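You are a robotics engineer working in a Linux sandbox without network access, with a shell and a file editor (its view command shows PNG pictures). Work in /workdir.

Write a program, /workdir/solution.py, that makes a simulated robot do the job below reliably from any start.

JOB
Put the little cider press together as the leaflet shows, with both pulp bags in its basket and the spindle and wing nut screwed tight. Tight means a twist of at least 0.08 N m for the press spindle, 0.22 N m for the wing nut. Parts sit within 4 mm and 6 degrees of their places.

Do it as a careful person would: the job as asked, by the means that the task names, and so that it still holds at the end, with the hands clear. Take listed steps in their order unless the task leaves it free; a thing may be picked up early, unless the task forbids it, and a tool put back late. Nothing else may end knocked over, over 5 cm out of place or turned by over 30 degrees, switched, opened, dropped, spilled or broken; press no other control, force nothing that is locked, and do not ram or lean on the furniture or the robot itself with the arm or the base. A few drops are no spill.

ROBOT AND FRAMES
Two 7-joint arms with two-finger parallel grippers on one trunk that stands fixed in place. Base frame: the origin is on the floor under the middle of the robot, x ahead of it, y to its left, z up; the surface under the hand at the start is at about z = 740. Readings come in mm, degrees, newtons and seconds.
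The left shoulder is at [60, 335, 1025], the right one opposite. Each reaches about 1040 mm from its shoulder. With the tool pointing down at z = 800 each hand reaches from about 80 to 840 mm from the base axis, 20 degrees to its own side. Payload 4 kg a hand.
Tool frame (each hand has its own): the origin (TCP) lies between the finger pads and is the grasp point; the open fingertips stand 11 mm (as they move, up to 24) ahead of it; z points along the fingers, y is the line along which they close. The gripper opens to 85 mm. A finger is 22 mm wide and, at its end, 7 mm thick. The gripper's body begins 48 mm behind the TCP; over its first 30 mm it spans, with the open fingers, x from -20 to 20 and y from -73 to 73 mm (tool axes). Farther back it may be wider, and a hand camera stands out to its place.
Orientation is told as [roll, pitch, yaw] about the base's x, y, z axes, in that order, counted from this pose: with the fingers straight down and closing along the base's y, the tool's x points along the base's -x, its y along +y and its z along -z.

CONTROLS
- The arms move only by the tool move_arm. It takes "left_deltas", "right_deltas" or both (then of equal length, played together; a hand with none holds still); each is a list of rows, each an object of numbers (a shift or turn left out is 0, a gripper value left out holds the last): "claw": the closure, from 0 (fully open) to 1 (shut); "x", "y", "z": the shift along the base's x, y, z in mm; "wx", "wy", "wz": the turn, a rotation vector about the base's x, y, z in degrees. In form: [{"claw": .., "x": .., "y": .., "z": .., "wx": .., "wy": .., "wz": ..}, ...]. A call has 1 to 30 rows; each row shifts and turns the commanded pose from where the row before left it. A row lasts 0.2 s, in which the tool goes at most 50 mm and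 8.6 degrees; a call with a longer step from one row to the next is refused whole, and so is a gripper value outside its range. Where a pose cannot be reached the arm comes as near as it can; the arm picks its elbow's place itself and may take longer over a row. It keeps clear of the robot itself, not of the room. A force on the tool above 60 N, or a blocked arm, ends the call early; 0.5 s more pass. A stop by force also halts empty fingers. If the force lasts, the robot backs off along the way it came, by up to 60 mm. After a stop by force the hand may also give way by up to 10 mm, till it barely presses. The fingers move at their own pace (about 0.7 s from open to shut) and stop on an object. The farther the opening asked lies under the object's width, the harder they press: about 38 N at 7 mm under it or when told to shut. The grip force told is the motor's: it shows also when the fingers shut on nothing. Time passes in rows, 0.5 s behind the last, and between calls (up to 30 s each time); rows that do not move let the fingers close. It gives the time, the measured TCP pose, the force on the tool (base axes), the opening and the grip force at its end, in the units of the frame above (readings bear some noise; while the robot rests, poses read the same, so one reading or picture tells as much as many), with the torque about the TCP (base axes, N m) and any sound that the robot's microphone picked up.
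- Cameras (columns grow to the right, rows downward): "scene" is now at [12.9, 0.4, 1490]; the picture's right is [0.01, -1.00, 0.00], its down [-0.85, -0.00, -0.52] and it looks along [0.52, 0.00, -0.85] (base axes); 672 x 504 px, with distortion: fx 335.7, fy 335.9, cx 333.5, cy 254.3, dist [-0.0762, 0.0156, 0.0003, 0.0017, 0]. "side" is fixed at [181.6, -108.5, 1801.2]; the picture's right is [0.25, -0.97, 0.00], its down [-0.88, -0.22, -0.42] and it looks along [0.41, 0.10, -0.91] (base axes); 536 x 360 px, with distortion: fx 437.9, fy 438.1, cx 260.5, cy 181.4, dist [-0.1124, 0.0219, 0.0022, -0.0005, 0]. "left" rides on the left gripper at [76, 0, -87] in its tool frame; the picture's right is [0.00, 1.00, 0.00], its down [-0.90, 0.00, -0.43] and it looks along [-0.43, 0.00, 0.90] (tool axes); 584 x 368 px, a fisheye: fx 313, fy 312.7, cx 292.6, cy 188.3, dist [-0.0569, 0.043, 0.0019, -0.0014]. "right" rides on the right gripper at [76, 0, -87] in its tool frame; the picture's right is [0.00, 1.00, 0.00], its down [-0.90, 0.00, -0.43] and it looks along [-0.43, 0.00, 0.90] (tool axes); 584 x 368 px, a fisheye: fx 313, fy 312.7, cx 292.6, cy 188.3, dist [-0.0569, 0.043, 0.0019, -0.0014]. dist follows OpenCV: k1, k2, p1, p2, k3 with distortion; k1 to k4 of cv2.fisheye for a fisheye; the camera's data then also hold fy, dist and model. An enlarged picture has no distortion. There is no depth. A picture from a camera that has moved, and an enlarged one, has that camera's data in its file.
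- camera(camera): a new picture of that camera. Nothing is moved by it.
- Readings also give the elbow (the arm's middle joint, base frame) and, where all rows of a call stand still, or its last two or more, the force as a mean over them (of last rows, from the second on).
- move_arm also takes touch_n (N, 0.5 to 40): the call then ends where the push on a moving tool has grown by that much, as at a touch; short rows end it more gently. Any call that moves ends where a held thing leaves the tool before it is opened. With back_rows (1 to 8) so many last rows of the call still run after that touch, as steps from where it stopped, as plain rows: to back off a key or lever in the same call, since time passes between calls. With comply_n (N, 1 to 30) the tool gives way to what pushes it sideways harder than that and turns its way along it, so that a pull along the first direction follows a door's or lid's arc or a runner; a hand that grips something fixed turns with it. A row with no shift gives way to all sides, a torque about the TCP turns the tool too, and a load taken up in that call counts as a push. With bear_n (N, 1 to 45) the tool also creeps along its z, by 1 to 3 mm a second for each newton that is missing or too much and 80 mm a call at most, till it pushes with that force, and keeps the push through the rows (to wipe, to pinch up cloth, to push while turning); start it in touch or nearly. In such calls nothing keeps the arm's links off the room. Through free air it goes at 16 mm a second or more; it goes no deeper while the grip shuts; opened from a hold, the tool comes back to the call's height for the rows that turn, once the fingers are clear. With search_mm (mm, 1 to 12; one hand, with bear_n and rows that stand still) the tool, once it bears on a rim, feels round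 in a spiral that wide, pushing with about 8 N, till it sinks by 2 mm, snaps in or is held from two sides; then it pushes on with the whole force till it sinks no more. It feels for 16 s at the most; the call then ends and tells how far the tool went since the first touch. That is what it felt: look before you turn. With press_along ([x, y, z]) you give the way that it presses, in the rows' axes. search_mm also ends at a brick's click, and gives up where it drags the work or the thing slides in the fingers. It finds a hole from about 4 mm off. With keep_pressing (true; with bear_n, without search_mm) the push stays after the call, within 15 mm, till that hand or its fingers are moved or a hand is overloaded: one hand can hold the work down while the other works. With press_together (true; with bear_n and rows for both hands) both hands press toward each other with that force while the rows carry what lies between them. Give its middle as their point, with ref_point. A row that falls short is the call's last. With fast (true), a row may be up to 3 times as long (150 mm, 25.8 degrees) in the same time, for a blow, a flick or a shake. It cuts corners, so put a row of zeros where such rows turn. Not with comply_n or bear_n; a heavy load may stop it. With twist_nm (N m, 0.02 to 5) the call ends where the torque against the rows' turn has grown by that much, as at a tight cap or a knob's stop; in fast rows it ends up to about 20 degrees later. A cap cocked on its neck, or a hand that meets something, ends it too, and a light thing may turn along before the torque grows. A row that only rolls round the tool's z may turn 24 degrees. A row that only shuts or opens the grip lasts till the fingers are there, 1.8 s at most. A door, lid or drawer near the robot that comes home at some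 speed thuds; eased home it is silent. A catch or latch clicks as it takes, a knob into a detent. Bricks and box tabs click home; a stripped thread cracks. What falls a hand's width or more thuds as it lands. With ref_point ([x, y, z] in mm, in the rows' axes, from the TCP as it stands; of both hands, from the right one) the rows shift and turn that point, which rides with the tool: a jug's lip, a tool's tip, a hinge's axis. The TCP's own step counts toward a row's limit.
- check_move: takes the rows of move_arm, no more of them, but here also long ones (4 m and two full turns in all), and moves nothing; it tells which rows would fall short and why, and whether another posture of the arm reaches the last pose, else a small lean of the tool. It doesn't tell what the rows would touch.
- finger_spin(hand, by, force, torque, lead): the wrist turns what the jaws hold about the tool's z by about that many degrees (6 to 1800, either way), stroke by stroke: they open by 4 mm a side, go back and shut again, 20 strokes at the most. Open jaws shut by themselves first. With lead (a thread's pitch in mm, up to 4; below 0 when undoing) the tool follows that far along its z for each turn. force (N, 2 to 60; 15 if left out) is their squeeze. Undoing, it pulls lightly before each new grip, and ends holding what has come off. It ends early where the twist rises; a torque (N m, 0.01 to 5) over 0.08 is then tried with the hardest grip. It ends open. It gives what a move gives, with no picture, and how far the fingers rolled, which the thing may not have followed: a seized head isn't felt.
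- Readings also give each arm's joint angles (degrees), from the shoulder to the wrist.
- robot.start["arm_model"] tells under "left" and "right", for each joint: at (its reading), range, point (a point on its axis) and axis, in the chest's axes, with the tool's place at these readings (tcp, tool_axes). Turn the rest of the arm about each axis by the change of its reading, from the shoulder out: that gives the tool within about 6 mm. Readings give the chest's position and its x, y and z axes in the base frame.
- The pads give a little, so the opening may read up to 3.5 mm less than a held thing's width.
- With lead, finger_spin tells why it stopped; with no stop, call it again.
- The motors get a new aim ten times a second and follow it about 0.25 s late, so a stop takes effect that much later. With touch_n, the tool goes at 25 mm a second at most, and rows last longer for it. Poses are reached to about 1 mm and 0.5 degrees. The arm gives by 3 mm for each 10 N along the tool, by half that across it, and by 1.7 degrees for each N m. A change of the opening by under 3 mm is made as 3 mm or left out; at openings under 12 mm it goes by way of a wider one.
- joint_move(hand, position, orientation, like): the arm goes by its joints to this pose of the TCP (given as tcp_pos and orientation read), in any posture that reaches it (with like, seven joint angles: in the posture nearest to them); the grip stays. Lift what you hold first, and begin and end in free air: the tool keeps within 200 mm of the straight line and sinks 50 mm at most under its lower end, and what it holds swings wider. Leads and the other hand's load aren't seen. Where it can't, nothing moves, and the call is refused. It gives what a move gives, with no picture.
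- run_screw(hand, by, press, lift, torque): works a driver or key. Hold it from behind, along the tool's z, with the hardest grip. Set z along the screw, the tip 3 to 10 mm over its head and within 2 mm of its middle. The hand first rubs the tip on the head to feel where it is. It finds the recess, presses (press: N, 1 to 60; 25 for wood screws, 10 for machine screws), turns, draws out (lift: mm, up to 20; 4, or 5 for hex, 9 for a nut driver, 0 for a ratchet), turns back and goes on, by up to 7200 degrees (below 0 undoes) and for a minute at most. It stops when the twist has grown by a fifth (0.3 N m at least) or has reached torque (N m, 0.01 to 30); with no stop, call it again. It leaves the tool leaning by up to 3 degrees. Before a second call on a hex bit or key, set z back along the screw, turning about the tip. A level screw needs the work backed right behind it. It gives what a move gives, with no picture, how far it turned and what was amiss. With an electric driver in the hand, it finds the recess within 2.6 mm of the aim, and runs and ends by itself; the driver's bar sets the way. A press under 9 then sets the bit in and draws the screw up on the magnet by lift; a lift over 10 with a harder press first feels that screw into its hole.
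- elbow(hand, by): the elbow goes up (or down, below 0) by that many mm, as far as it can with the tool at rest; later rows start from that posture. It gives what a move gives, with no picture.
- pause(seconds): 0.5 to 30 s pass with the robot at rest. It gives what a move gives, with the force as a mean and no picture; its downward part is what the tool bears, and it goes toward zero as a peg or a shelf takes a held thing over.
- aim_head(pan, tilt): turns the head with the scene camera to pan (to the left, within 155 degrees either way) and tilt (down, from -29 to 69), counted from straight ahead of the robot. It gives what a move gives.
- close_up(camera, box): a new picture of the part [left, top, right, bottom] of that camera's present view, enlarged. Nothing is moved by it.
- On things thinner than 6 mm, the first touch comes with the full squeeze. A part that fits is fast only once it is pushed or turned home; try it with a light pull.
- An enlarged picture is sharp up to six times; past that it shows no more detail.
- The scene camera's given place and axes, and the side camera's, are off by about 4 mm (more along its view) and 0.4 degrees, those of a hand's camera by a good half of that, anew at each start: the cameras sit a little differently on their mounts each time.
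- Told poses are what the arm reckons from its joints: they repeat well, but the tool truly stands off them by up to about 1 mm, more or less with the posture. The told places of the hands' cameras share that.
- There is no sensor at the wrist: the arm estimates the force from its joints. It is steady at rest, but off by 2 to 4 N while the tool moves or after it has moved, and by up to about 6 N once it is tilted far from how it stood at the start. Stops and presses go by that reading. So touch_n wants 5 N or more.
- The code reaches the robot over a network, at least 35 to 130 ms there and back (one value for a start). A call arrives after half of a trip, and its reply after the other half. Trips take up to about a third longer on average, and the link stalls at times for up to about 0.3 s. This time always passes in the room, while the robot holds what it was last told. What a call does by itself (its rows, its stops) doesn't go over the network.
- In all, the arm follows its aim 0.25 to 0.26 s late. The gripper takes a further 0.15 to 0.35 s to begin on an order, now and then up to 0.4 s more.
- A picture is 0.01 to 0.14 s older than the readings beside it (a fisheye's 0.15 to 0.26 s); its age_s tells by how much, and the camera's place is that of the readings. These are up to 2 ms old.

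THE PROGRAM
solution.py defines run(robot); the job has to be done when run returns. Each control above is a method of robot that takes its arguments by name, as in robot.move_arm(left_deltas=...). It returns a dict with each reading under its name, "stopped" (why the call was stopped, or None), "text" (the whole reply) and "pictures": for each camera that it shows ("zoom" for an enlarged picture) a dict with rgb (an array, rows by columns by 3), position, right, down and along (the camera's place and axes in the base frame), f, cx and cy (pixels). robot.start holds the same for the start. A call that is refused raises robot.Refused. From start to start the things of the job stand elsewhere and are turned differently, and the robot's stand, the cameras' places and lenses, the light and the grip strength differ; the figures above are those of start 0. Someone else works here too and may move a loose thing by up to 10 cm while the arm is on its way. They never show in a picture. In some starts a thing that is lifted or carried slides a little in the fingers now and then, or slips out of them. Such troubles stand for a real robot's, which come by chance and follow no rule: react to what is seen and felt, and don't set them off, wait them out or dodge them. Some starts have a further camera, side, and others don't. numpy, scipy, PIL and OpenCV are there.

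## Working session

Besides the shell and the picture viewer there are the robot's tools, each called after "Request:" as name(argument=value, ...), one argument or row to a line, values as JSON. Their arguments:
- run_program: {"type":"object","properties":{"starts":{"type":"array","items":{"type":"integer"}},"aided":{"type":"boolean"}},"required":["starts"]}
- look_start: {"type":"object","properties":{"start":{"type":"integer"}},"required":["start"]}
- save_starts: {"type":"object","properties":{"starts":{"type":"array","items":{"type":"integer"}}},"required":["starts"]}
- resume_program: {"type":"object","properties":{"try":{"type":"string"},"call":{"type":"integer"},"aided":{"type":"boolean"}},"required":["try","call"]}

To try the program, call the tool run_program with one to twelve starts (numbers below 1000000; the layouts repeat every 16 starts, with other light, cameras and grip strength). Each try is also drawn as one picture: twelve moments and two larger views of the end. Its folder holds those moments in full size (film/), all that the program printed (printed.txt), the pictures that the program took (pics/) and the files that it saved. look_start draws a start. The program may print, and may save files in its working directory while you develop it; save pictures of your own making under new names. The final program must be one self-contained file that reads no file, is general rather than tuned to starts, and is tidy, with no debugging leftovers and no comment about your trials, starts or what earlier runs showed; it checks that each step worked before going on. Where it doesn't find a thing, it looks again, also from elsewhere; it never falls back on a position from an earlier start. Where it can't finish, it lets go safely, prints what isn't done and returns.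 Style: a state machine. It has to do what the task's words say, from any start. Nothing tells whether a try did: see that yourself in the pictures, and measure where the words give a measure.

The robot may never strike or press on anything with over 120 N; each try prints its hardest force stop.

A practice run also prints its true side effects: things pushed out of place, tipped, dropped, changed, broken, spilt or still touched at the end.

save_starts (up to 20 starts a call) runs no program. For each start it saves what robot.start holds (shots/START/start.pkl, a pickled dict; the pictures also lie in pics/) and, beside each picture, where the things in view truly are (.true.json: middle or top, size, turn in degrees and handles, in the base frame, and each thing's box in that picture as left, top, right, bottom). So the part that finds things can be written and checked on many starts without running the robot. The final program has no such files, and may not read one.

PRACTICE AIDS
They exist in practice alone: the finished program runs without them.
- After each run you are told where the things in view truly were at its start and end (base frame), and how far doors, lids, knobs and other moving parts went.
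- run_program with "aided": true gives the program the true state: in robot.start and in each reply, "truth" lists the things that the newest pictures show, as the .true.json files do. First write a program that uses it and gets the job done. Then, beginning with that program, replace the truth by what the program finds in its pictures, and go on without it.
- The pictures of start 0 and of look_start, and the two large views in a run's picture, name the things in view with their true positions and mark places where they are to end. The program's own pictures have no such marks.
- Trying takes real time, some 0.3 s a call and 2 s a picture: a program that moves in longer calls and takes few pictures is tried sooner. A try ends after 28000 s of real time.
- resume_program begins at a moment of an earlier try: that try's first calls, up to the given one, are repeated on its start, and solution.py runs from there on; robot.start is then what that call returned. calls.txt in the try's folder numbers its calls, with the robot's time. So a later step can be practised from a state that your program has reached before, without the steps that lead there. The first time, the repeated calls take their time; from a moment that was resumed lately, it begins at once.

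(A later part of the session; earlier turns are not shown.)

```bash
cd /workdir; cat src/e_search.py src/f_bench.py
```

```text
# ---------------------------------------------------------------- finding things

WORK_AREA = rectangle(240, 960, -640, 640)
SURE = 1.0


def gap_to(things, points):
    """How near the points come to any of the things, up to 60 mm."""
    gaps = np.full(len(points), 60.0)
    for thing in things:
        close = np.flatnonzero(((points - thing.middle) ** 2).sum(1) < (thing.kind.radius + 60) ** 2)
        local = thing.pose.inverse()(points[close])
        beyond = np.maximum(thing.kind.corners.min(0) - local, local - thing.kind.corners.max(0)).max(1) > 40
        close, local = close[~beyond], local[~beyond]
        for prism in thing.kind.bulk if len(close) else ():
            gaps[close] = np.minimum(gaps[close], prism.distance(local))
    return gaps


class Search:
    """Looks in an enlarged picture for things that stand on a level, beside things that are known."""

    def __init__(self, view, level, known=()):
        self.view, self.level, self.known = view, level, list(known)
        scale = view.pixels_per_mm(view.on_level(view.size / 2, level))
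        self.small = view.reduced(min(1.0, 1.1 / scale))
        self.scale = scale * self.small.focal[0] / view.focal[0]
        self.covered = np.zeros(self.small.rgb.shape[:2], np.uint8)
        for prisms, pose in view.screens + [thing.body for thing in known]:
            self.covered |= self.small.silhouette(prisms, pose)

    def take(self, *things):
        """Counts more things as known."""
        for thing in things:
            self.known.append(thing)
            self.covered |= self.small.silhouette(*thing.body)

    def standing(self, kind, rest, middle, yaw):
        pose = Pose.at(yaw=yaw) * rest
        return pose.shifted(flat(middle - pose(kind.middle)) + UP * self.level)

    def paint(self, kind):
        margin = cv2.dilate(self.covered, np.ones((3, 3))) > 0
        return np.where(margin, 0, kind.paint(*self.small.colours())).astype(np.float32)

    def patches(self, kind, rest, paint):
        """The middles and sizes of the patches that have the kind's colour."""
        mask = cv2.morphologyEx((paint > 0.5).astype(np.uint8), cv2.MORPH_OPEN, np.ones((3, 3)))
        boxes = cv2.connectedComponentsWithStats(mask)[2][1:]
        for x, y, width, height, area in sorted(boxes, key=lambda box: -box[4])[:30]:
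            middle = self.small.on_level((x + width / 2, y + height / 2), self.level + rest(kind.middle)[2])
            whole = self.small.silhouette(kind.bulk, self.standing(kind, rest, middle, 0)).sum()
            if inset(WORK_AREA, middle) > -60 and area > 0.15 * whole:
                yield middle, max(width, height) / self.scale / 2

    def matches(self, kind, rest, paint, middle, reach, yaws):
        """For each yaw, where near the middle the silhouette covers the colour best, and how well."""
        anchor = self.small.project(middle)
        half, slack = int(kind.radius * self.scale * 1.4) + 8, int(reach * self.scale) + 1
        corner = np.round(anchor).astype(int) - half
        window = np.float32([[1, 0, slack - corner[0]], [0, 1, slack - corner[1]]]), (2 * (half + slack),) * 2
        colour = cv2.warpAffine(paint, *window)
        hopeful = cv2.warpAffine(paint + 0.4 * self.covered.astype(np.float32), *window, borderValue=0.4)
        for yaw in yaws:
            pose = self.standing(kind, rest, middle, yaw)
            inside, muted = (self.small.silhouette(prisms, pose, corner, (2 * half, 2 * half))
                             for prisms in (kind.bulk, [prism for prism in kind.shape if prism.mute]))
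            ring = cv2.dilate(inside, np.ones((11, 11))) - cv2.dilate(inside, np.ones((3, 3)))
            inside, ring = inside > muted, ring > muted
            scores = sum(weight * cv2.matchTemplate(image, mask.astype(np.float32), cv2.TM_CCORR) / max(mask.sum(), 1)
                         for weight, image, mask in ((1, hopeful, inside), (-0.8, colour, ring)))
            _, score, _, place = cv2.minMaxLoc(scores)
            yield pose.shifted(self.small.on_level(anchor + place - slack, middle[2]) - middle), score

    def dark_spots(self, height):
        """Where small dark spots lie on grey ground."""
        light, warm, _ = self.small.colours()
        dark = cv2.GaussianBlur(light, (0, 0), 12 * self.scale) - cv2.GaussianBlur(light, (0, 0), 2.5 * self.scale)
        dark[(self.covered > 0) | (cv2.GaussianBlur(warm, (0, 0), 4 * self.scale) > 0.15)] = 0
        rows, columns = np.nonzero((dark == cv2.dilate(dark, np.ones((21, 21)))) & (dark > 0.1))
        order = np.argsort(-dark[rows, columns])
        points = self.small.on_level(np.c_[columns, rows][order], self.level + height)
        return [point for point in points if inset(WORK_AREA, point) > 0][:30]

    def guesses(self, kind, rest, near, yaws):
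        """Poses from which to fit a kind's outline, each with a score for its colour."""
        def scattered(point, score):
            points = [point, *around(point, 7)[:8], *around(point, 15)[:8]]
            return [(self.standing(kind, rest, point, 0), score) for point in points]

        if near is not None and not kind.period:
            return scattered(near, 0.45)
        if kind.paint is None:
            return [(self.standing(kind, rest, point, 0), 0.45) for point in self.dark_spots(kind.middle[2])]
        paint, guesses = self.paint(kind), []
        for middle, reach in self.patches(kind, rest, paint) if near is None else [(near, 22)]:
            guesses += sorted(self.matches(kind, rest, paint, middle, reach, yaws), key=lambda g: -g[1])[:4]
        guesses = [guess for guess in sorted(guesses, key=lambda g: -g[1])[:8] if guess[1] > 0.3]
        if kind.period:
            return guesses
        return [guess for pose, score in guesses[:3] for guess in scattered(pose(kind.middle), score)]

    def leaflet(self):
        """The leaflet's foot is a long straight step from the table to bright paper. Gives its pose, if any."""
        light, covered = self.small.colours()[0], self.covered.astype(np.float32)
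        grid = np.moveaxis(np.mgrid[520:1080:3, -600:750:3, 0:1].astype(float), 0, -1)[:, :, 0]
        feet = [(None, -np.inf)]
        for yaw in np.arange(-21, 22, 1.5):
            points = Pose.at(z=self.level, yaw=yaw)(grid)
            pixels = self.small.project(points)
            tone = sample(light, pixels)
            behind, before = np.roll(tone, -2, 0), np.roll(tone, 2, 0)
            step = ramp(behind - before, 0.05, 0.25) * ramp(behind, -0.1, 0.1) * (before > -2.5)
            step = np.where(sample(covered, pixels) > 0, 0.5, step).astype(np.float32)[2:-2]
            shares, points = 1.6 * cv2.blur(step, (140, 1)) - 0.7 * cv2.blur(step, (164, 1)), points[2:-2]
            scores = np.where(shares > 0.6, shares - points[..., 0] / 1000, -np.inf)
            place = np.unravel_index(scores.argmax(), scores.shape)
            feet.append((Pose.at(*points[place], yaw) * LEAFLET.rest, scores[place]))
        return best(feet)[0]

    def table_front(self, nearest):
        """The x of the table's front edge: the first long line before the nearest thing, or else that thing's x."""
        points = np.moveaxis(np.mgrid[nearest + 10:nearest - 150:-2.5, -350:351:10, 0:1], 0, -1)[:, :, 0] + UP * self.level
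        light = sample(self.view.tones(), self.view.project(points))[..., 0]
        lines = np.flatnonzero(np.median(np.abs(light[2:] - light[:-2]), 1) > 0.05)
        return points[lines[0] + 1, 0, 0] if len(lines) else nearest

    def find(self, kind, near=None, yaws=None, rest=None, shunned=()):
        """The best sighting of a kind, away from the shunned points, and its score, which is 2 if flawless."""
        rest = rest or kind.rest
        yaws = np.arange(0, max(kind.period, 1), 12) if yaws is None else yaws
        view = copy.copy(self.view)
        view.screens = view.screens + [thing.body for thing in self.known]
        reaches = (5, 3, 2) if self.small.size[0] > 0.7 * view.size[0] else (5, 3, 1.5, 0.8)
        sightings = [(None, 0.0)]
        for guess, score in self.guesses(kind, rest, near, yaws):
            pose, share = fit(view, kind.shape, guess, (6, 6, 0, 0, 0, 8 * bool(kind.period)), reaches)
            thing = Thing(kind, pose)
            overlap = (gap_to(self.known, pose(kind.skin)) < 2).mean()
            if inset(WORK_AREA, thing.middle) > 0 and all(norm(thing.middle - point) > 20 for point in shunned):
                sightings.append((thing, score + share - 3 * max(overlap - 0.03, 0)))
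        return best(sightings)


def match_pan(view, shape, pose, depths=(0,)):
    """The pan's pose by its rim and its shape as built, from a guess that may be 20 mm and 20 degrees off."""
    rim = RIM + [replace(prism, mute=True) for prism in shape]
    rough = fit(view, rim, pose, (20, 20, 0, 0, 0, 0), (22, 14, 8, 5))[0]
    spreads = (6, 6, 8 * (len(depths) > 1), 0, 0, 8)
    fits = []
    for start, yaw, depth in itertools.product((rough, pose), (0, -9, 9, -18, 18), depths):
        guess = start.shifted(depth * unit(view.eye - start.p)) * Pose.at(yaw=yaw)
        fits.append(fit(view, shape, guess, spreads))
        if fits[-1][1] > 0.85:
            break
    return best(fits)


def match_load(view, kind, hold, pushed):
    """A held part's pose in the tool's frame, from the pose that it had there before."""
    pads = Pose.at(z=10)
    down = view.tool.R.T @ -UP

    def attempt(start, slide, tilt):
        guess = start.turned_about(pads.p, (0, tilt, 0)).shifted(slide * unit(down * [1, 0, 1]))
        pose, share = fit(view, kind.shape, view.tool * guess, (0.7, 0.2, 1, 0.2, 0.3 + 0.7 * bool(tilt), 0.3),
                          (2, 1.2, 0.7), view.tool * pads, unseen=0.7, swell=0.5)
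        return view.tool.inverse() * pose, share - 0.04 * bool(slide) - 0.06 * bool(tilt)

    found, share = best(attempt(hold, slide, 0) for slide in range(0, 28, 2))
    if pushed or share < 0.7:
        tilted = [attempt(start, slide, tilt) for start in (hold, found) for slide in (0, -3) for tilt in range(-8, 9, 2)]
        found, share = best([(found, share)] + tilted)
    return found


def match_seated(view, kind, place, axis):
    """A part's pose in or near its place, where it may have slid round the press's axis or, failing that, aside."""
    shape, give = (BAG_TOP, 3) if kind is BAG else (kind.shape, 1)
    spreads = (give, give, 1, 0.5, 0.5, 2 * give * bool(kind.period))

    def attempt(angle, shift):
        guess = place.turned_about(axis, UP * angle).shifted(shift)
        pose, share = fit(view, shape, guess, spreads, (2 + give, 1.5, 0.8), swell=0.4)
        return pose, share - 0.05 * bool(angle) - 0.1 * any(shift)

    angles = (0, -4, 4, -8, 8, -12, 12, -17, 17, -22, 22) if kind in (BAG, BOARD, BLOCK, NUT) else (0,)
    found = best(attempt(angle, np.zeros(3)) for angle in angles)
    if found[1] < 0.65 and kind in (BOARD, BLOCK):
        shifts = np.vstack([around(np.zeros(3), radius)[:8] for radius in (5, 10)])
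        found = best([found] + [attempt(angle, shift) for angle in (0, -8, 8) for shift in shifts])
    return found


def face_spout(views, pose):
    """The pan's pose, turned by whole sockets so that its spout lies where the views show red."""
    def redness(guess):
        points = guess([(x, y, 44) for x in (-12, 0, 12) for y in (-103, -108, -113)])
        paints = [red_paint(*np.moveaxis(sample(np.dstack(view.colours()), view.project(points)), 1, 0))[view.shows(points)]
                  for view in views]
        return np.concatenate(paints + [[0.3]]).mean()

    return max((pose * Pose.at(yaw=45 * k) for k in range(8)), key=redness)


def adjust_mount(sightings, pan, pan_spreads):
    """How a hand's camera truly sits, and the pan's pose, from views of its sockets."""
    edges = [Edges(view, SOCKETS, pose, 0.8) for view, pose in sightings]
    spreads = np.r_[2.5, 2.5, 6, 0.25, 0.25, 0.25, pan_spreads]

    def misses(step):
        return np.concatenate([e.misses(pan.nudged(step[6:]), e.view.told.nudged(step[:6])) * e.weights for e in edges])

    step = solve(misses, spreads, 5.0)
    if np.median(np.abs(misses(step))) > 0.8:
        raise Trouble("the views of the pan do not agree")
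    return step[:6], pan.nudged(step[6:])


# ---------------------------------------------------------------- what stands on the table

LOOSE_KINDS = (BAG, HOOP, BOARD, BLOCK, NUT, WASHER)
PARKED_HAND = Kind("parked hand", [Prism(circle(115, 12), 0, 700)], None, 0)
NEAR = 12.0


class Bench:
    """The things on the table and the seats that they are to fill."""

    def __init__(self):
        self.level = 740.0
        self.steps = leaflet_steps()
        self.things, self.shunned = [], []
        self.area = np.zeros((0, 2))
        self.pan = self.overview = None

    def of(self, kind):
        return [thing for thing in self.things if thing.kind is kind]

    def on(self, carrier):
        return [thing for thing in self.things if thing.carrier is carrier]

    def standing(self, but=None):
        """All things that no hand holds."""
        return [thing for thing in self.things if thing is not but and not isinstance(thing.carrier, Arm)]

    def screens(self, but=None):
        """The bodies that may hide a thing; the parts in the pan belong to its shape."""
        return [thing.body for thing in self.standing(but)
                if thing is not self.pan and not (but is self.pan and thing.carrier is but)]

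    def press(self):
        """The shape of the pan with the parts in it."""
        shape = SOCKETS + RIM * bool(self.on(self.pan))
        for part in self.on(self.pan):
            shape += [prism.placed(part.local, mute=True) for prism in part.kind.bulk if part.kind is not STAVE]
            if part.kind in (STAVE, HOOP, SPINDLE):
                shape += [prism.placed(part.local, step=3) for prism in part.kind.shape]
        return shape

    def spare(self, kind):
        return [thing for thing in self.of(kind) if not thing.seat]

    def open_seats(self):
        """The seats that are still empty, step by step."""
        filled = [thing.seat for thing in self.things]
        steps = [[seat for seat in step if seat not in filled] for step in self.steps]
        return [step for step in steps if step]

    def lacks(self, kind):
        """How many things of a kind have yet to be found."""
        return max(sum(seat.kind is kind for step in self.steps for seat in step), 1) - len(self.of(kind))

    def looks(self, kind):
        """A kind as it now looks, which for the pan and the rack depends on the parts in them."""
        if kind is PAN and self.pan and self.on(self.pan):
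            return Kind("pan", PAN.shape + [Prism(circle(63, 12), PAN_FLOOR, HOOP_TOP, mute=True)], red_paint, 360, PAN.bulk)
        if kind is not RACK:
            return kind
        return stocked_rack([stave.local for stave in self.on(self.of(RACK)[0])] if self.of(RACK) else RACK_SLOTS)

    def add(self, kind, pose):
        thing = Thing(kind, pose)
        stock = {RACK: [(STAVE, slot) for slot in RACK_SLOTS], HOLDER: [(SPINDLE, IN_HOLDER)]}.get(kind, [])
        self.things += [thing] + [Thing(part, pose * place, thing) for part, place in stock]
        self.pan = thing if kind is PAN else self.pan
        return thing

    def discover(self, search, kind):
        """Looks for the things of a kind that have yet to be found. Gives whether one was."""
        lacking = self.lacks(kind)
        for _ in range(lacking):
            shunned = [point for sort, point in self.shunned if sort is kind]
            found, score = search.find(self.looks(kind), shunned=shunned)
            if score < SURE:
                break
            thing = self.add(kind, found.pose)
            search.take(thing, *self.on(thing))
        return self.lacks(kind) < lacking

    def follow(self, search, thing):
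        """Looks whether the pan, the rack or the holder has been moved."""
        looks, pose = self.looks(thing.kind), thing.pose
        found, score = search.find(looks, near=pose(looks.middle), yaws=[pose.yaw])
        if score < SURE or norm(found.pose.p - pose.p) > 10:
            found, score = best([(found, score), search.find(looks, yaws=pose.yaw + np.arange(-36, 37, 12))])
            if score >= SURE and norm(found.pose.p - pose.p) > 10:
                thing.put(Pose.at(*found.pose.p, pose.yaw + wrap(found.pose.yaw - pose.yaw, looks.period)))

    def survey(self, view):
        """Brings all places up to date from a picture of the whole table."""
        self.overview = view
        self.things = [thing for thing in self.things if thing.carrier or thing.kind not in LOOSE_KINDS]
        search = Search(view, self.level)
        for kind in (PAN, RACK, BAG, LEAFLET, HOLDER) + LOOSE_KINDS[1:]:
            for thing in self.of(kind) if kind not in LOOSE_KINDS else ():
                if kind is PAN or self.on(thing):
                    self.follow(search, thing)
                search.take(thing, *self.on(thing))
            if kind is not LEAFLET:
                self.discover(search, kind)
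            elif self.lacks(kind) and (pose := search.leaflet()):
                search.take(self.add(kind, pose))
        corners = [thing.corners for thing in self.standing() if thing.kind is not LEAFLET]
        if corners:
            outline = np.vstack([hull(np.vstack(corners)), self.area])
            front = search.table_front(np.vstack(corners)[:, 0].min())
            self.area = hull(np.vstack([outline, outline * [0, 1] + [front, 0]]).clip([front, -np.inf]))

    def room(self, arm, points, but=None):
        """How near these points of an arm come to any thing or to the other, parked hand."""
        parked = Thing(PARKED_HAND, Pose.at(arm.home.p[0], -arm.home.p[1], self.level))
        return float(gap_to(self.standing(but) + [parked], points).min())

    def route(self, arm, goal, opening):
        """Three legs, up, across and down, each a list of stances with the room around the hand there."""
        before, after = arm.outline(arm.opening), arm.outline(opening)
        outlines = (before, np.vstack([before, after]), after)
        for height in (135, 175, 220, 265):
            tops = [end.shifted(UP * max(self.level + height - end.pose(outlines[1])[:, 2].min(), 0))
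                    for end in (arm.goal, goal)]
            legs = [[arm.eased(stance) for stance in [a] + a.steps(b, 28, 7.5)]
                    for a, b in itertools.pairwise([arm.goal, *tops, goal])]
            if all(arm.reaches(stance) for leg in legs for stance in leg):
                up, across, down = ([(stance, self.room(arm, stance.pose(outline))) for stance in leg]
                                    for leg, outline in zip(legs, outlines))
                if min(room for _, room in across) >= NEAR and min(room for _, room in down) > 0:
                    return up, across, down
        return None

    def free_poses(self, part, allowed):
        """Poses in which a part could be set down on the allowed spots of the table, the best first."""
        kind = part.kind
        grid = [vec(*p, self.level) for p in np.mgrid[260:900:20, -500:500:20].reshape(2, -1).T]
        spots = np.array([spot for spot in grid if inset(self.area, spot) > 25 and allowed(spot)])
        if not len(spots):
            return []
        foot = skin([Prism(hull(kind.corners - kind.middle), 4, 4)], 12)
        radius = np.linalg.norm(foot, axis=1).max()
        costs = 100 * self.overview.clutter(spots, radius + 10) + np.linalg.norm(spots - part.middle, axis=1) / 40
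        for sort, point in self.shunned:
            costs += 50 * (sort is None) * (np.linalg.norm(spots - point, axis=1) < 2 * radius)
        poses = []
        for yaw in ALL_ROUND:
            points = spots[:, None] + Pose.at(yaw=yaw)(foot)
            gaps = gap_to(self.standing(part), points.reshape(-1, 3)).reshape(points.shape[:2])
            gaps = np.minimum(gaps, inset(self.area, points) - 8).min(1).clip(None, 45)
            poses += [(cost - gap, Pose.at(*spot, yaw) * Pose(-flat(kind.middle)))
                      for spot, cost, gap in zip(spots, costs, gaps) if gap > 8]
        return [pose for _, pose in sorted(poses, key=lambda pair: pair[0])]


# ---------------------------------------------------------------- choosing a grip

@dataclass
class Plan:
    """An arm takes a part with the tool at a pose in the part's frame.

    With a seat, the goal is the part's pose in the pan's frame; without, it is a spot on the table.
    """
    arm: Arm
    part: Thing
    grip: Grip
    tool: Pose
    goal: Pose = None
    seat: Seat = None
    cost: float = 0.0

    @property
    def pick(self):
        return self.arm.stance_for(self.part.pose * self.tool)

    def over(self, rise):
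        """The stance in which the fingertips stand so far above the part."""
        pick = self.pick
        return self.arm.eased(pick.shifted(UP * (rise + self.part.corners[:, 2].max() - pick.p[2] + 22)))


def strain(arm, stance, roll=175):
    """Grows as a stance nears the arm's limits."""
    return abs(arm.roll(stance) - roll) / 120 + max(arm.stretch(stance) - 690, 0) / 15


def grasps(bench, arm, part, grips, lean, ignored=None):
    """The ways in which an arm can take a part; with lean, the hand may lean to reach it."""
    for grip in grips:
        stance = upright = arm.stance_for(part.pose * grip.tool)
        if lean:
            stance = arm.eased(upright, spare=9)
            fingers = hand_skin(round(grip.width))
            stance = stance.shifted(UP * (upright.pose(fingers)[:, 2].min() - stance.pose(fingers)[:, 2].min()))
        plan = Plan(arm, part, grip, part.pose.inverse() * stance.pose)
        if not arm.reaches(stance, 6) or not (lean or arm.reaches(stance.shifted(UP * part.kind.lift))):
            continue
        hand = stance.pose(hand_skin(round(grip.opening)))
        room = bench.room(arm, hand, ignored or part)
        if room > (0.5 if part.carrier else 3) and gap_to([part], hand).min() > grip.gap / 4 and norm(stance.lean) < 28:
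            sideways = abs(stance.lean @ stance.pose.R[:, 0])
            plan.cost = strain(arm, stance) + max(18 - room, 0) / 3 + norm(stance.lean) / 8 + sideways / 3 + 8 / grip.gap
            yield plan


def direct_plan(bench, arm, parts, seat, ignored=None):
    """The best way for an arm to take one of the parts straight to the seat, if there is one."""
    kind, pan, plans = seat.kind, bench.pan.pose, []
    neighbours = [thing.local.p for thing in bench.on(bench.pan) if kind is STAVE]
    roll = 175 + 100 * arm.side * (kind is NUT)
    for part in parts:
        for plan, yaw in itertools.product(grasps(bench, arm, part, kind.grips, False, ignored), kind.turns):
            goal = seat.pose * Pose.at(yaw=yaw)
            tool = goal.shifted(UP * seat.release) * plan.tool
            put = arm.stance_for(pan * tool)
            if arm.reaches(put, 6) and arm.reaches(put.shifted(UP * min(seat.hover - seat.release, 40))):
                blind = sum(norm(flat(p - (tool * CAMERA).p)) < 55 for p in neighbours)
                cost = plan.cost + strain(arm, put, roll) + abs(put.yaw - plan.pick.yaw) / 200 + 3 * blind
                plans.append((Plan(arm, part, plan.grip, plan.tool, goal, seat, cost), put))
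    for plan, put in sorted(plans, key=lambda pair: pair[0].cost):
        if bench.room(arm, put.shifted(UP * 3).pose(hand_skin(round(plan.grip.opening))), ignored or plan.part) > 0.3:
            return plan
    return None


def relay_plan(bench, arms, builder, parts, seat, spared=()):
    """A way to set one of the parts down where the builder can take it to the seat, if there is one.

    The table within reach of the spared arms is left free.
    """
    kind = seat.kind

    @functools.cache
    def goals(arm, part):
        return bench.free_poses(part, lambda spot: arm.spans(spot) and builder.spans(spot)
                                and not any(other.spans(spot, -90) for other in spared))

    @functools.cache
    def onward(part, goal):
        return direct_plan(bench, builder, [Thing(kind, goal)], seat, part)

    def choices(plan):
        arm, part, hand = plan.arm, plan.part, hand_skin(round(plan.grip.opening))
        puts = ((goal, arm.stance_for(goal * plan.tool)) for goal in goals(arm, part))
        for goal, put in itertools.islice(((goal, put) for goal, put in puts if arm.reaches(put, 15)), 200):
            room = bench.room(arm, put.pose(hand), part)
            if room > 6 and onward(part, goal):
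                cost = strain(arm, put) + max(18 - room, 0) / 3 + abs(put.yaw - plan.pick.yaw) / 200
                yield replace(plan, goal=goal, cost=cost + onward(part, goal).cost)

    plans = [plan for arm in arms for part in parts
             for plan in grasps(bench, arm, part, kind.spare_grips + kind.grips, True)]
    for plan in sorted(plans, key=lambda plan: plan.cost)[:12]:
        if found := list(itertools.islice(choices(plan), 12)):
            return min(found, key=lambda choice: choice.cost)
    return None


def clearing_plan(bench, builder, helper):
    """A way to move a part out of the strip of table that both arms reach, if there is one."""
    seats = {seat.kind: seat for step in bench.open_seats() for seat in step}
    parts = [part for part in bench.on(None) if part.kind in seats and helper.spans(part.middle, -40)]
    for part in sorted(parts, key=lambda part: max(norm(part.middle - arm.shoulder) for arm in (builder, helper))):
        if plan := relay_plan(bench, [builder], builder, [part], seats[part.kind], [helper]):
            return plan
    return None
```

```bash
cd /workdir; sed -n 1,290p src/g_job.py
```

```text
# ---------------------------------------------------------------- the job

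SPINDLE_TWIST, NUT_TWIST, LAST_NUT_TWIST, THREAD_LEAD = 0.15, 0.32, 0.45, 2.0
EASY_REACH, LONGEST_PULL, FINGER_TO_PAN_AXIS = 628.0, 46.0, 36.0
MOST_TROUBLES, MOST_STATES = 8, 500


class State(enum.Enum):
    SURVEY = "looks over the table"
    SEEK = "looks for a missing thing with the hands' cameras"
    CALIBRATE = "learns how the cameras sit"
    PULL_PAN = "draws the pan within easy reach"
    FIND_PAN = "takes a close look at the pan"
    CHOOSE = "chooses the next part and the way to take it"
    PICK = "takes the part"
    SET_DOWN = "sets the part down within the builder's reach"
    SEAT = "puts the part into its seat"
    SCREW_SPINDLE = "screws the spindle tight"
    SCREW_NUT = "screws the wing nut tight"
    CHECK = "looks how the part sits"
    SQUARE_BAG = "pushes the bag straight"
    RECOVER = "gets clear after trouble"
    GIVE_UP = "lets go safely"
    FINISH = "takes the hands away"
    END = "has ended"


class Job:
    """The state machine. Each state is a method that gives the next state."""

    def __init__(self, robot):
        self.link = Link(robot)
        self.arms = [Arm(self.link, name) for name in ("left", "right")]
        self.bench = Bench()
        self.builder = self.helper = self.plan = self.origin = None
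        self.scene_shift = np.zeros(3)
        self.pan_is_sure = self.pan_was_sought = self.survey_is_fresh = False
        self.troubles = self.corrections = 0

    def run(self, state=State.SURVEY):
        for count in range(MOST_STATES):
            if state is State.END:
                return
            try:
                state = getattr(self, state.name.lower())()
            except Trouble as trouble:
                print(f"Trouble while the robot {state.value}: {trouble}.")
                state = self.after(trouble, state)
            if count == MOST_STATES - 10 and state is not State.END:
                state = State.GIVE_UP

    def after(self, trouble, state):
        self.troubles += 1
        for arm in self.arms:
            if arm.load and isinstance(trouble, Lost):
                self.bench.things.remove(arm.load)
                arm.load = None
        if state is State.FINISH:
            return State.END
        if state is State.GIVE_UP:
            return State.FINISH
        return State.RECOVER if self.troubles <= MOST_TROUBLES else State.GIVE_UP

    # ------------------------------------------------------------ moving about

    def travel(self, arm, goal, opening=None):
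        """Takes the hand over all things to the goal, slowly wherever it comes near one."""
        for other in self.arms:
            if other is not arm and goal is not arm.home:
                self.park(other)
        opening = arm.opening if opening is None else opening
        legs = self.bench.route(arm, goal, opening)
        if not legs:
            raise Trouble(f"the {arm.name} hand has no free way")
        for leg in legs:
            if leg is legs[1] and abs(opening - arm.opening) > 2:
                arm.set_opening(opening)
            steps = [(b, min(room_a, room_b) < NEAR) for (a, room_a), (b, room_b) in itertools.pairwise(leg)
                     if norm(a.p - b.p) + a.angle_to(b) > 0.2]
            for near, stretch in itertools.groupby(steps, key=lambda step: step[1]):
                stances = [stance for stance, _ in stretch]
                if not near:
                    arm.move(*stances)
                elif not arm.feel(*stances, force=10):
                    raise Trouble(f"the {arm.name} hand touched something on its way")

    def park(self, arm):
        if norm(arm.pose.p - arm.home.p) > 10:
            self.travel(arm, arm.home)

    def rise(self, arm, by, force=15.0):
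        """Lifts the hand slowly."""
        top = arm.goal.p[2] + by
        for _ in range(2):
            if arm.feel(*map(arm.eased, arm.goal.steps(arm.goal.at_height(top), 20, 8)), force=force):
                return
        raise Trouble(f"the {arm.name} hand is held back")

    def let_go(self, arm, carrier=None):
        """Opens the fingers and lifts them over the part."""
        part, pose, arm.load = arm.load, arm.load.pose, None
        part.put(pose, carrier)
        arm.set_opening(arm.grip.opening)
        self.rise(arm, part.corners[:, 2].max() - arm.pose.p[2] + 30)

    # ------------------------------------------------------------ looking

    def overview(self):
        """A sharp picture of the whole work area from the head."""
        self.link.call("aim_head", pan=0, tilt=52)
        whole = View(self.link.call("camera", camera="scene")["pictures"]["scene"])
        pixels = whole.project([(*corner, self.bench.level + z) for corner in WORK_AREA for z in (0, 130)])
        columns, rows = (np.linspace(pixels[:, i].min(), pixels[:, i].max(), count) for i, count in ((0, 4), (1, 3)))
        view = View(mosaic([self.link.enlarge("scene", whole, np.array([xs, ys]).T + [[-5], [5]])
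                            for ys in itertools.pairwise(rows) for xs in itertools.pairwise(columns)]))
        view.frame = view.frame.shifted(self.scene_shift)
        return view

    def look_from_above(self, arm, point, radius, distance, rolls=(60, 130, 200, 270), but=None):
        """A picture of the place round a point, from the first of these rolls that the hand can get to."""
        for roll in rolls:
            stance = arm.facing(point, distance, roll)
            if self.bench.route(arm, stance, arm.opening) and self.bench.room(arm, stance.pose(arm.outline(arm.opening))) > 20:
                self.travel(arm, stance)
                view = arm.look(around(point, radius), self.bench.screens(but))
                view.screens += [arm.load.body] if arm.load else []
                return view
        return None

    def sight(self, arm, part):
        """Finds out just where the part stands that the hand is over."""
        bench = self.bench
        sought = part.carrier if part.carrier in bench.of(RACK) + bench.of(HOLDER) else part
        if sought.carrier is None:
            looks = bench.looks(sought.kind)
            others = [thing for thing in bench.standing(sought) if thing.carrier is not sought]
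            view = arm.look(margin_round(sought.pose(looks.corners), 30))
            yaws = sought.pose.yaw + np.array([0, -10, 10, -20, 20][:5 if looks.period else 1])
            found, score = Search(view, bench.level, others).find(looks, near=sought.pose(looks.middle), yaws=yaws)
            if score < SURE:
                bench.shunned += [(sought.kind, sought.middle)] * (self.survey_is_fresh and self.troubles > 0)
                raise Trouble(f"the {sought.kind.name} is not where it was seen")
            sought.put(found.pose)
        if part.kind is SPINDLE and part.carrier:
            view = arm.look(margin_round(part.corners, 12), bench.screens(part))
            part.put(fit(view, SPINDLE.shape, part.pose, (0.7, 0.7, 0, 0.7, 0.7, 0), (4, 2, 1))[0], part.carrier)

    def look_at_load(self, arm, pushed=False):
        """Finds out how the part lies in the fingers: it may have slid down, and a push may have tilted it."""
        load = arm.load
        span = margin_round(np.vstack([arm.hold(load.kind.corners) + UP * down for down in (0, 15)]), 12)
        twin = arm.look(arm.pose(span))
        arm.move(arm.eased(arm.goal.shifted(UP * 15 + 2.5 * arm.goal.pose.R[:, 1])))
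        view = arm.look(arm.pose(span), self.bench.screens())
        view.twins.append(twin)
        arm.hold = match_load(view, load.kind, arm.hold, pushed)
        load.put(view.tool * arm.hold, arm)

    def look_at_pan(self, arm):
        """Makes sure from beside the load that the pan stands where it did."""
        bench, pan = self.bench, self.bench.pan
        top = max(thing.corners[:, 2].max() for thing in bench.on(pan) + [pan])
        span = np.vstack([around(pan.pose(UP * PAN_FLOOR), 100), around(flat(pan.pose.p) + UP * top, 75)])
        view = arm.look(span, bench.screens(pan) + [arm.load.body])
        pose, share = fit(view, bench.press(), pan.pose, (2, 2, 0, 0, 0, 1), (2.5, 1.2, 0.7))
        shift = pose.p - pan.pose.p
        if share > 0.48:
            pan.put(pose if arm.load.kind is STAVE else pan.pose.shifted(unit(shift) * max(norm(shift) - 1.2, 0)))
        elif not self.pan_was_sought:
            raise Trouble("the pan is not to be made out where it was")

    def look_at_seated(self, arm, part, place):
        """The pose of a part that the hand has just let go near a place, or None if it does not show there.

        A bag's turn shows only from the side.
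        """
        bench = self.bench
        view = arm.look(margin_round(place(part.kind.corners), 15), bench.screens(part))
        pose, share = match_seated(view, part.kind, place, bench.pan.pose.p)
        if share < 0.6 or part.kind is BAG:
            rolls = sorted((60, 130, 200, 270), key=lambda roll: abs(abs(roll - arm.roll(arm.goal)) - 100))
            if view := self.look_from_above(arm, place(part.kind.middle), part.kind.radius + 20, 260, rolls, part):
                pose, share = best([(pose, min(share, 0.55)), match_seated(view, part.kind, place, bench.pan.pose.p)])
        return pose if share > 0.5 else None

    # ------------------------------------------------------------ states: getting ready

    def onward(self):
        """The state that follows once the table has been looked at."""
        if not self.bench.pan:
            return State.SEEK
        if not self.builder:
            return State.CALIBRATE
        if not self.pan_is_sure:
            return State.FIND_PAN
        if self.plan and self.plan.arm.load:
            return State.SEAT if self.plan.seat else State.SET_DOWN
        return State.CHOOSE

    def survey(self):
        for arm in self.arms:
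            self.park(arm)
        before = self.bench.pan and self.bench.pan.pose
        self.bench.survey(self.overview())
        self.pan_is_sure &= bool(before) and self.bench.pan.pose is before
        self.survey_is_fresh = True
        return self.onward()

    def seek(self):
        bench = self.bench
        kind = bench.open_seats()[0][0].kind if bench.pan else PAN
        source = {STAVE: RACK, SPINDLE: HOLDER}.get(kind, kind)
        kind = source if bench.lacks(source) else kind
        points = [vec(x, y, bench.level) for y in (-90, -350, 170, 430) for x in (720, 450)]
        for point in points:
            arm = min(self.arms, key=lambda arm: norm(point - arm.shoulder))
            view = self.look_from_above(arm, point, 190, 400, (30, 90, 150))
            if view and bench.discover(Search(view, bench.level, bench.standing()), kind):
                return self.onward()
        bench.shunned.clear()
        raise Trouble(f"no {kind.name} is to be seen")

    def pan_sightings(self, arm, viewpoints):
        """Views of the sockets, each with the pan's pose as it shows there."""
        pan, sightings = self.bench.pan, []
        for distance, rolls in viewpoints:
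            view = self.look_from_above(arm, pan.pose(UP * PAN_TOP), 125, distance, rolls, pan)
            pose, share = match_pan(view, SOCKETS, pan.pose, (0, 8, -8)) if view else (None, 0)
            if share > 0.65:
                sightings.append((view, pose))
        if len(sightings) < 0.6 * len(viewpoints):
            raise Trouble("the pan is not where it was seen")
        return sightings

    def touch_pan_floor(self, arm, middle, yaw):
        """Lowers the shut fingers onto the floor between the sockets. Gives the floor's height."""
        stance = arm.stance_for(Stance(flat(middle) + UP * (self.bench.level + PAN_FLOOR + 24), yaw).pose)
        self.travel(arm, arm.eased(stance.shifted(UP * 35)), 0)
        arm.feel(arm.eased(stance.shifted(UP * 6)))
        if arm.feel(arm.eased(stance.shifted(-UP * 12)), force=6, pace=1.5) or arm.pose.p[2] > stance.p[2] + 10:
            raise Trouble("the pan's floor is not where it seemed")
        return arm.pose(vec(0, 0, 24))[2]

    def calibrate(self):
        bench, seen = self.bench, self.bench.pan.pose
        builder, helper = sorted(self.arms, key=lambda arm: norm((bench.of(RACK) + [bench.pan])[0].pose.p - arm.shoulder))
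        sightings = self.pan_sightings(builder, [(260, (40, 70)), (180, (110, 130)), (250, (180, 200)),
                                                 (180, (250, 230)), (230, (320, 290))])
        middle = np.mean([pose.p for _, pose in sightings], 0)
        bench.level = self.touch_pan_floor(builder, middle, bearing(middle - builder.shoulder) + 175) - PAN_FLOOR
        self.rise(builder, 30)
        guess = Pose.at(*middle[:2], bench.level, sightings[0][1].yaw)
        sightings = [(view, pose * Pose.at(yaw=45 * round(wrap(guess.yaw - pose.yaw) / 45))) for view, pose in sightings]
        builder.mount, pose = adjust_mount(sightings, guess, (20, 20, 0, 0, 0, 10))
        pose = face_spout([view for view, _ in sightings], pose)
        shift = flat(pose.p - seen.p)
        if norm(shift) > 25:
            raise Trouble("the pan has been moved")
        self.scene_shift = self.scene_shift + shift
        bench.overview.frame, bench.area = bench.overview.frame.shifted(shift), bench.area + shift[:2]
        for thing in bench.on(None):
            thing.put(thing.pose.shifted(pose.p - seen.p))
        bench.pan.put(pose)
        sightings = self.pan_sightings(helper, [(270, (30, 60)), (200, (100, 70)), (240, (190, 150))])
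        helper.mount, _ = adjust_mount(sightings, pose, (0.5, 0.5, 0.3, 0, 0, 0.2))
        self.builder, self.helper, self.pan_is_sure = builder, helper, True
        return State.PULL_PAN

    def pull_pan(self):
        bench, arm, pan = self.bench, self.builder, self.bench.pan
        span = flat(arm.shoulder - pan.pose.p)
        distance = min(norm(span) - EASY_REACH, LONGEST_PULL)
        if distance < 4:
            return State.CHOOSE
        ways = [heading(bearing(span) + angle) for angle in (0, 15, -15, 30, -30)]
        way = max(ways, key=lambda way: min(bench.room(arm, pan.pose.shifted(way * distance)(PAN.skin), pan), 15))
        self.touch_pan_floor(arm, pan.pose.p, bearing(way))
        self.rise(arm, 4)
        start, target = arm.goal, pan.pose.shifted(way * distance)
        for _ in range(4):
            short = (target.p - arm.pose(vec(0, 0, 20))) @ way + FINGER_TO_PAN_AXIS
            if short > 1.5:
                arm.feel(arm.goal.shifted(way * short), force=40, pace=2)
        pulled = max((arm.pose(vec(0, 0, 20)) - pan.pose.p) @ way - FINGER_TO_PAN_AXIS, 0)
        pan.put(pan.pose.shifted(way * pulled))
        arm.feel(arm.eased(start.shifted(way * (pulled + 15))), force=40)
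        self.rise(arm, 35)
        return State.FIND_PAN
```

```bash
cd /workdir; sed -n 291,560p src/g_job.py
```

```text
    def find_pan(self):
        pan = self.bench.pan
        arms = sorted((self.builder, self.helper), key=lambda arm: bool(arm.load))
        for arm, rolls in itertools.product(arms, ((130, 60), (270, 200))):
            view = self.look_from_above(arm, pan.pose(UP * PAN_TOP), 125, 330 + 130 * bool(arm.load), rolls, pan)
            pose, share = match_pan(view, self.bench.press(), pan.pose) if view else (None, 0)
            if share > 0.52:
                if norm(pose.p - pan.pose.p) > 2 or abs(wrap(pose.yaw - pan.pose.yaw)) > 1.5:
                    pan.put(pose)
                self.pan_is_sure = self.pan_was_sought = True
                return self.onward()
        raise Trouble("the pan is not where it was seen")

    # ------------------------------------------------------------ states: fetching a part

    def choose(self):
        bench, builder = self.bench, self.builder
        if not bench.open_seats():
            return State.FINISH
        seat = max(bench.open_seats()[0], key=lambda seat: norm(bench.pan.pose(seat.pose.p) - builder.shoulder))
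        parts = bench.spare(seat.kind)
        if not parts:
            return State.SEEK if self.survey_is_fresh else State.SURVEY
        self.plan = (direct_plan(bench, builder, parts, seat) or relay_plan(bench, self.arms, builder, parts, seat)
                     or clearing_plan(bench, builder, self.helper))
        if not self.plan:
            raise Trouble(f"no hand can take the {seat.kind.name}")
        return State.PICK

    def pick(self):
        plan = self.plan
        arm, part, grip, before = plan.arm, plan.part, plan.grip, plan.pick
        self.travel(arm, plan.over(45), grip.opening)
        self.sight(arm, part)
        if norm(plan.pick.p - before.p) > 12 or plan.pick.angle_to(before) > 10:
            return State.CHOOSE
        self.survey_is_fresh = self.pan_was_sought = False
        arm.settle(plan.over(30), 0.8)
        if grip.gap < 3 and arm.feel(plan.over(14)):
            arm.settle(plan.over(14), 0.3)
        if not arm.feel(plan.over(0), plan.pick):
            raise Trouble(f"the fingers met something beside the {part.kind.name}")
        arm.set_opening(0)
        if abs(arm.opening - grip.width) > 4:
            arm.set_opening(grip.opening)
            self.bench.things.remove(part)
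            raise Trouble(f"the fingers did not get the {part.kind.name}")
        self.origin = part.pose
        arm.load, arm.grip, arm.hold = part, grip, grip.centred(arm.pose.inverse() * part.pose)
        part.put(arm.pose * arm.hold, arm)
        self.rise(arm, part.kind.lift, force=30)
        return State.SEAT if plan.seat else State.SET_DOWN

    def lay(self, arm, pose):
        """Takes the load to a pose and lowers it till it touches. Gives whether it found the table there."""
        def holding(rise):
            return arm.eased(arm.stance_for(pose.shifted(UP * rise) * arm.load.local.inverse()))

        self.travel(arm, holding(arm.load.kind.lift + 5))
        self.look_at_load(arm)
        arm.feel(holding(4), force=7)
        return not arm.feel(holding(-9), force=5, pace=2) and arm.load.pose.p[2] < pose.p[2] + 4

    def set_down(self):
        arm, part, goal = self.plan.arm, self.plan.part, self.plan.goal
        if not self.lay(arm, goal):
            self.bench.shunned.append((None, goal(part.kind.middle)))
            self.rise(arm, 20)
            self.lay(arm, self.origin)
            self.let_go(arm)
            raise Trouble(f"there is no bare table where the {part.kind.name} was to go")
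        self.let_go(arm)
        part.put(goal)
        return State.CHOOSE

    # ------------------------------------------------------------ states: putting it together

    def over_seat(self, rise, aside=(0, 0, 0)):
        """The stance that holds the load so far above its seat."""
        arm, pose = self.plan.arm, self.bench.pan.pose * self.plan.goal.shifted(UP * rise + aside)
        return arm.eased(arm.stance_for(pose * arm.load.local.inverse()))

    def offset(self):
        """From the seat to the part."""
        return self.plan.part.pose.p - self.bench.pan.pose(self.plan.goal.p)

    def aim(self, pushed):
        """Brings the load right over its seat."""
        arm, seat = self.plan.arm, self.plan.seat
        self.look_at_load(arm, pushed)
        self.look_at_pan(arm)
        if not arm.feel(self.over_seat(seat.hover, seat.aside), self.over_seat(seat.hover)):
            raise Trouble(f"the {seat.kind.name} met something over its seat")
        arm.settle(self.over_seat(seat.hover), 0.3)

    def lower(self, force):
        """Lowers the load into its seat, feeling round if it stays on a rim. Gives whether it got there."""
        arm, seat = self.plan.arm, self.plan.seat
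        highest = seat.release + (9 if seat.kind is STAVE else 4.5)
        if seat.kind is SPINDLE:
            beside = 12 * unit(flat(arm.shoulder - arm.pose.p))
            arm.feel(self.over_seat(seat.release + 8, beside), force=6)
            arm.feel(self.over_seat(seat.release - 8, beside), force=6, pace=1.5)
            highest = self.offset()[2] - 1.2
            self.rise(arm, 5)
            arm.settle(self.over_seat(highest + 5), 0.3)
        stances = [self.over_seat(rise) for rise in np.linspace(self.offset()[2], seat.release + 3, 4)[1:]]
        if arm.feel(*stances, force=6):
            arm.feel(self.over_seat(seat.release - 7 * (seat.kind is not BAG)), force=6, pace=1.5)
        if self.offset()[2] > highest:
            arm.bear(force, search_mm=3)
        return self.offset()[2] <= highest

    def seat(self):
        arm, seat = self.plan.arm, self.plan.seat
        self.travel(arm, self.over_seat(seat.hover + 10, seat.aside))
        for force in (10, 16, 25):
            self.aim(pushed=force > 10)
            if self.lower(force):
                break
            self.rise(arm, seat.hover + 5 - self.offset()[2], force=30)
        else:
            raise Trouble(f"the {seat.kind.name} does not go into its seat")
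        if seat.kind in (SPINDLE, NUT):
            return State.SCREW_SPINDLE if seat.kind is SPINDLE else State.SCREW_NUT
        if seat.kind is STAVE:
            arm.bear(force)
        self.let_go(arm, self.bench.pan)
        return State.CHECK

    def screw_spindle(self):
        arm, spindle = self.plan.arm, self.plan.part
        spindle.put(self.bench.pan.pose * self.plan.goal, self.bench.pan)
        arm.load = None
        for _ in range(7):
            reply = self.link.call("finger_spin", hand=arm.name, by=720, force=20, torque=SPINDLE_TWIST, lead=THREAD_LEAD)
            arm.goal = arm.stance
            if reply["stopped"]:
                break
        self.rise(arm, 45)
        if "twist" not in (reply["stopped"] or ""):
            raise Trouble("the spindle does not get tight")
        return State.CHECK

    def turn_nut(self, arm):
        """One stroke, as far as the wrist rolls, and slow near the washer. Gives whether the nut is tight.

        The twist is read with some noise, so a stop counts only if a slower try at a higher twist stops too.
        """
        roll = arm.roll(arm.stance)
        angle = min(roll - 60 if arm.side > 0 else 286 - roll, 232)
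        pace = 8.0 if self.offset()[2] > 3 else 3.0
        if arm.play([{"wz": -pace}] * max(int(angle / pace), 1), bear_n=7, twist_nm=NUT_TWIST) or self.offset()[2] > 8:
            return False
        return not arm.play([{"wz": -1.5}] * 30, twist_nm=LAST_NUT_TWIST) and "torque" in self.link.readings["stopped"]

    def take_nut_again(self, arm):
        """Rolls the wrist back by half a turn if it can, and grips the hub between the wings."""
        nut, pan = self.plan.part, self.bench.pan
        back = Stance(arm.goal.p, arm.goal.yaw + 180)
        if 35 < arm.roll(back) < 310:
            arm.move(back)
            nut.put(nut.pose * Pose.at(yaw=180), pan)
        pose = self.look_at_seated(arm, nut, nut.pose)
        if not pose:
            raise Trouble("the wing nut is not to be seen on the spindle")
        nut.put(Pose.at(*pose.p, pose.yaw), pan)
        stance = arm.stance_for(nut.pose * self.plan.grip.tool)
        over = stance.at_height(arm.goal.p[2])
        arm.move(arm.eased(over))
        arm.settle(arm.eased(over))
        if not arm.feel(stance):
            raise Trouble("the fingers met the wing nut")
        arm.set_opening(0)
        nut.put(nut.pose, arm)
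        arm.load = nut

    def screw_nut(self):
        arm, nut = self.plan.arm, self.plan.part
        for _ in range(40):
            if not arm.load:
                self.take_nut_again(arm)
            tight = self.turn_nut(arm)
            self.let_go(arm, self.bench.pan)
            if tight:
                self.plan.goal = nut.local
                return State.CHECK
        raise Trouble("the wing nut does not get tight")

    def check(self):
        bench, plan = self.bench, self.plan
        arm, part, seat = plan.arm, plan.part, plan.seat
        place = bench.pan.pose * plan.goal
        part.put(place, bench.pan)
        arm.move(arm.eased(arm.goal.shifted(UP * 35)))
        pose = self.look_at_seated(arm, part, place)
        if not pose:
            bench.things.remove(part)
            raise Trouble(f"the {part.kind.name} is not in its seat")
        error = place.inverse() * pose
        if part.kind in (BAG, BOARD, BLOCK):
            part.put(Pose.at(*pose.p[:2], place.p[2], pose.yaw), bench.pan)
            if (abs(error.yaw) > 4.5 or norm(flat(error.p)) > 3.5 and part.kind is not BAG) and self.corrections < 3:
                self.corrections += 1
                return State.SQUARE_BAG if part.kind is BAG else State.CHOOSE
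        part.seat, self.troubles, self.corrections = seat, 0, 0
        return State.CHOOSE if any(seat.kind is step[0].kind for step in bench.open_seats()) else State.SURVEY

    def square_bag(self):
        """One finger of the open hand pushes back the end of the bag's flat side that stands out."""
        arm, bag, opening = self.plan.arm, self.plan.part, 76
        place = self.bench.pan.pose * self.plan.goal
        error = place.inverse() * bag.pose
        end = np.sign(error.yaw)
        start = error((BAG_FLAT, 35 * end, 0))[0] - 3

        def pad_at(x, height):
            stances = [arm.stance_for(place * grip.tool) for grip in both_ways((x + opening / 2, 31 * end, height), 90, opening)]
            return arm.eased(min(stances, key=lambda stance: strain(arm, stance)))

        self.travel(arm, pad_at(start, BAG_HEIGHT + 75), opening)
        arm.feel(pad_at(start, BAG_HEIGHT + 10))
        arm.settle(pad_at(start, BAG_HEIGHT + 10))
        arm.feel(pad_at(start, BAG_HEIGHT - 22), force=6, pace=3)
        arm.feel(arm.goal.shifted(place.R[:, 0] * (BAG_FLAT + self.corrections - start)), force=8, pace=1.5)
        arm.feel(arm.goal.shifted(-4 * place.R[:, 0]), force=8, pace=1.5)
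        self.rise(arm, 60)
        return State.CHECK

    # ------------------------------------------------------------ states: trouble and the end

    def recover(self):
        self.pan_is_sure = False
        for arm in self.arms:
            arm.goal = arm.stance
            if norm(arm.pose.p - arm.home.p) > 10:
                arm.feel(arm.eased(arm.goal.shifted(UP * 30)), force=25)
        return State.SURVEY

    def give_up(self):
        for arm in self.arms:
            if arm.load:
                self.lay(arm, self.origin)
                self.let_go(arm)
        return State.FINISH

    def finish(self):
        missing = [seat.kind.name for step in self.bench.open_seats() for seat in step]
        print("Not done: " + ", ".join(missing) + "." if missing else "The press is put together.")
        for arm in self.arms:
            self.park(arm)
        return State.END


def run(robot):
    Job(robot).run()
```

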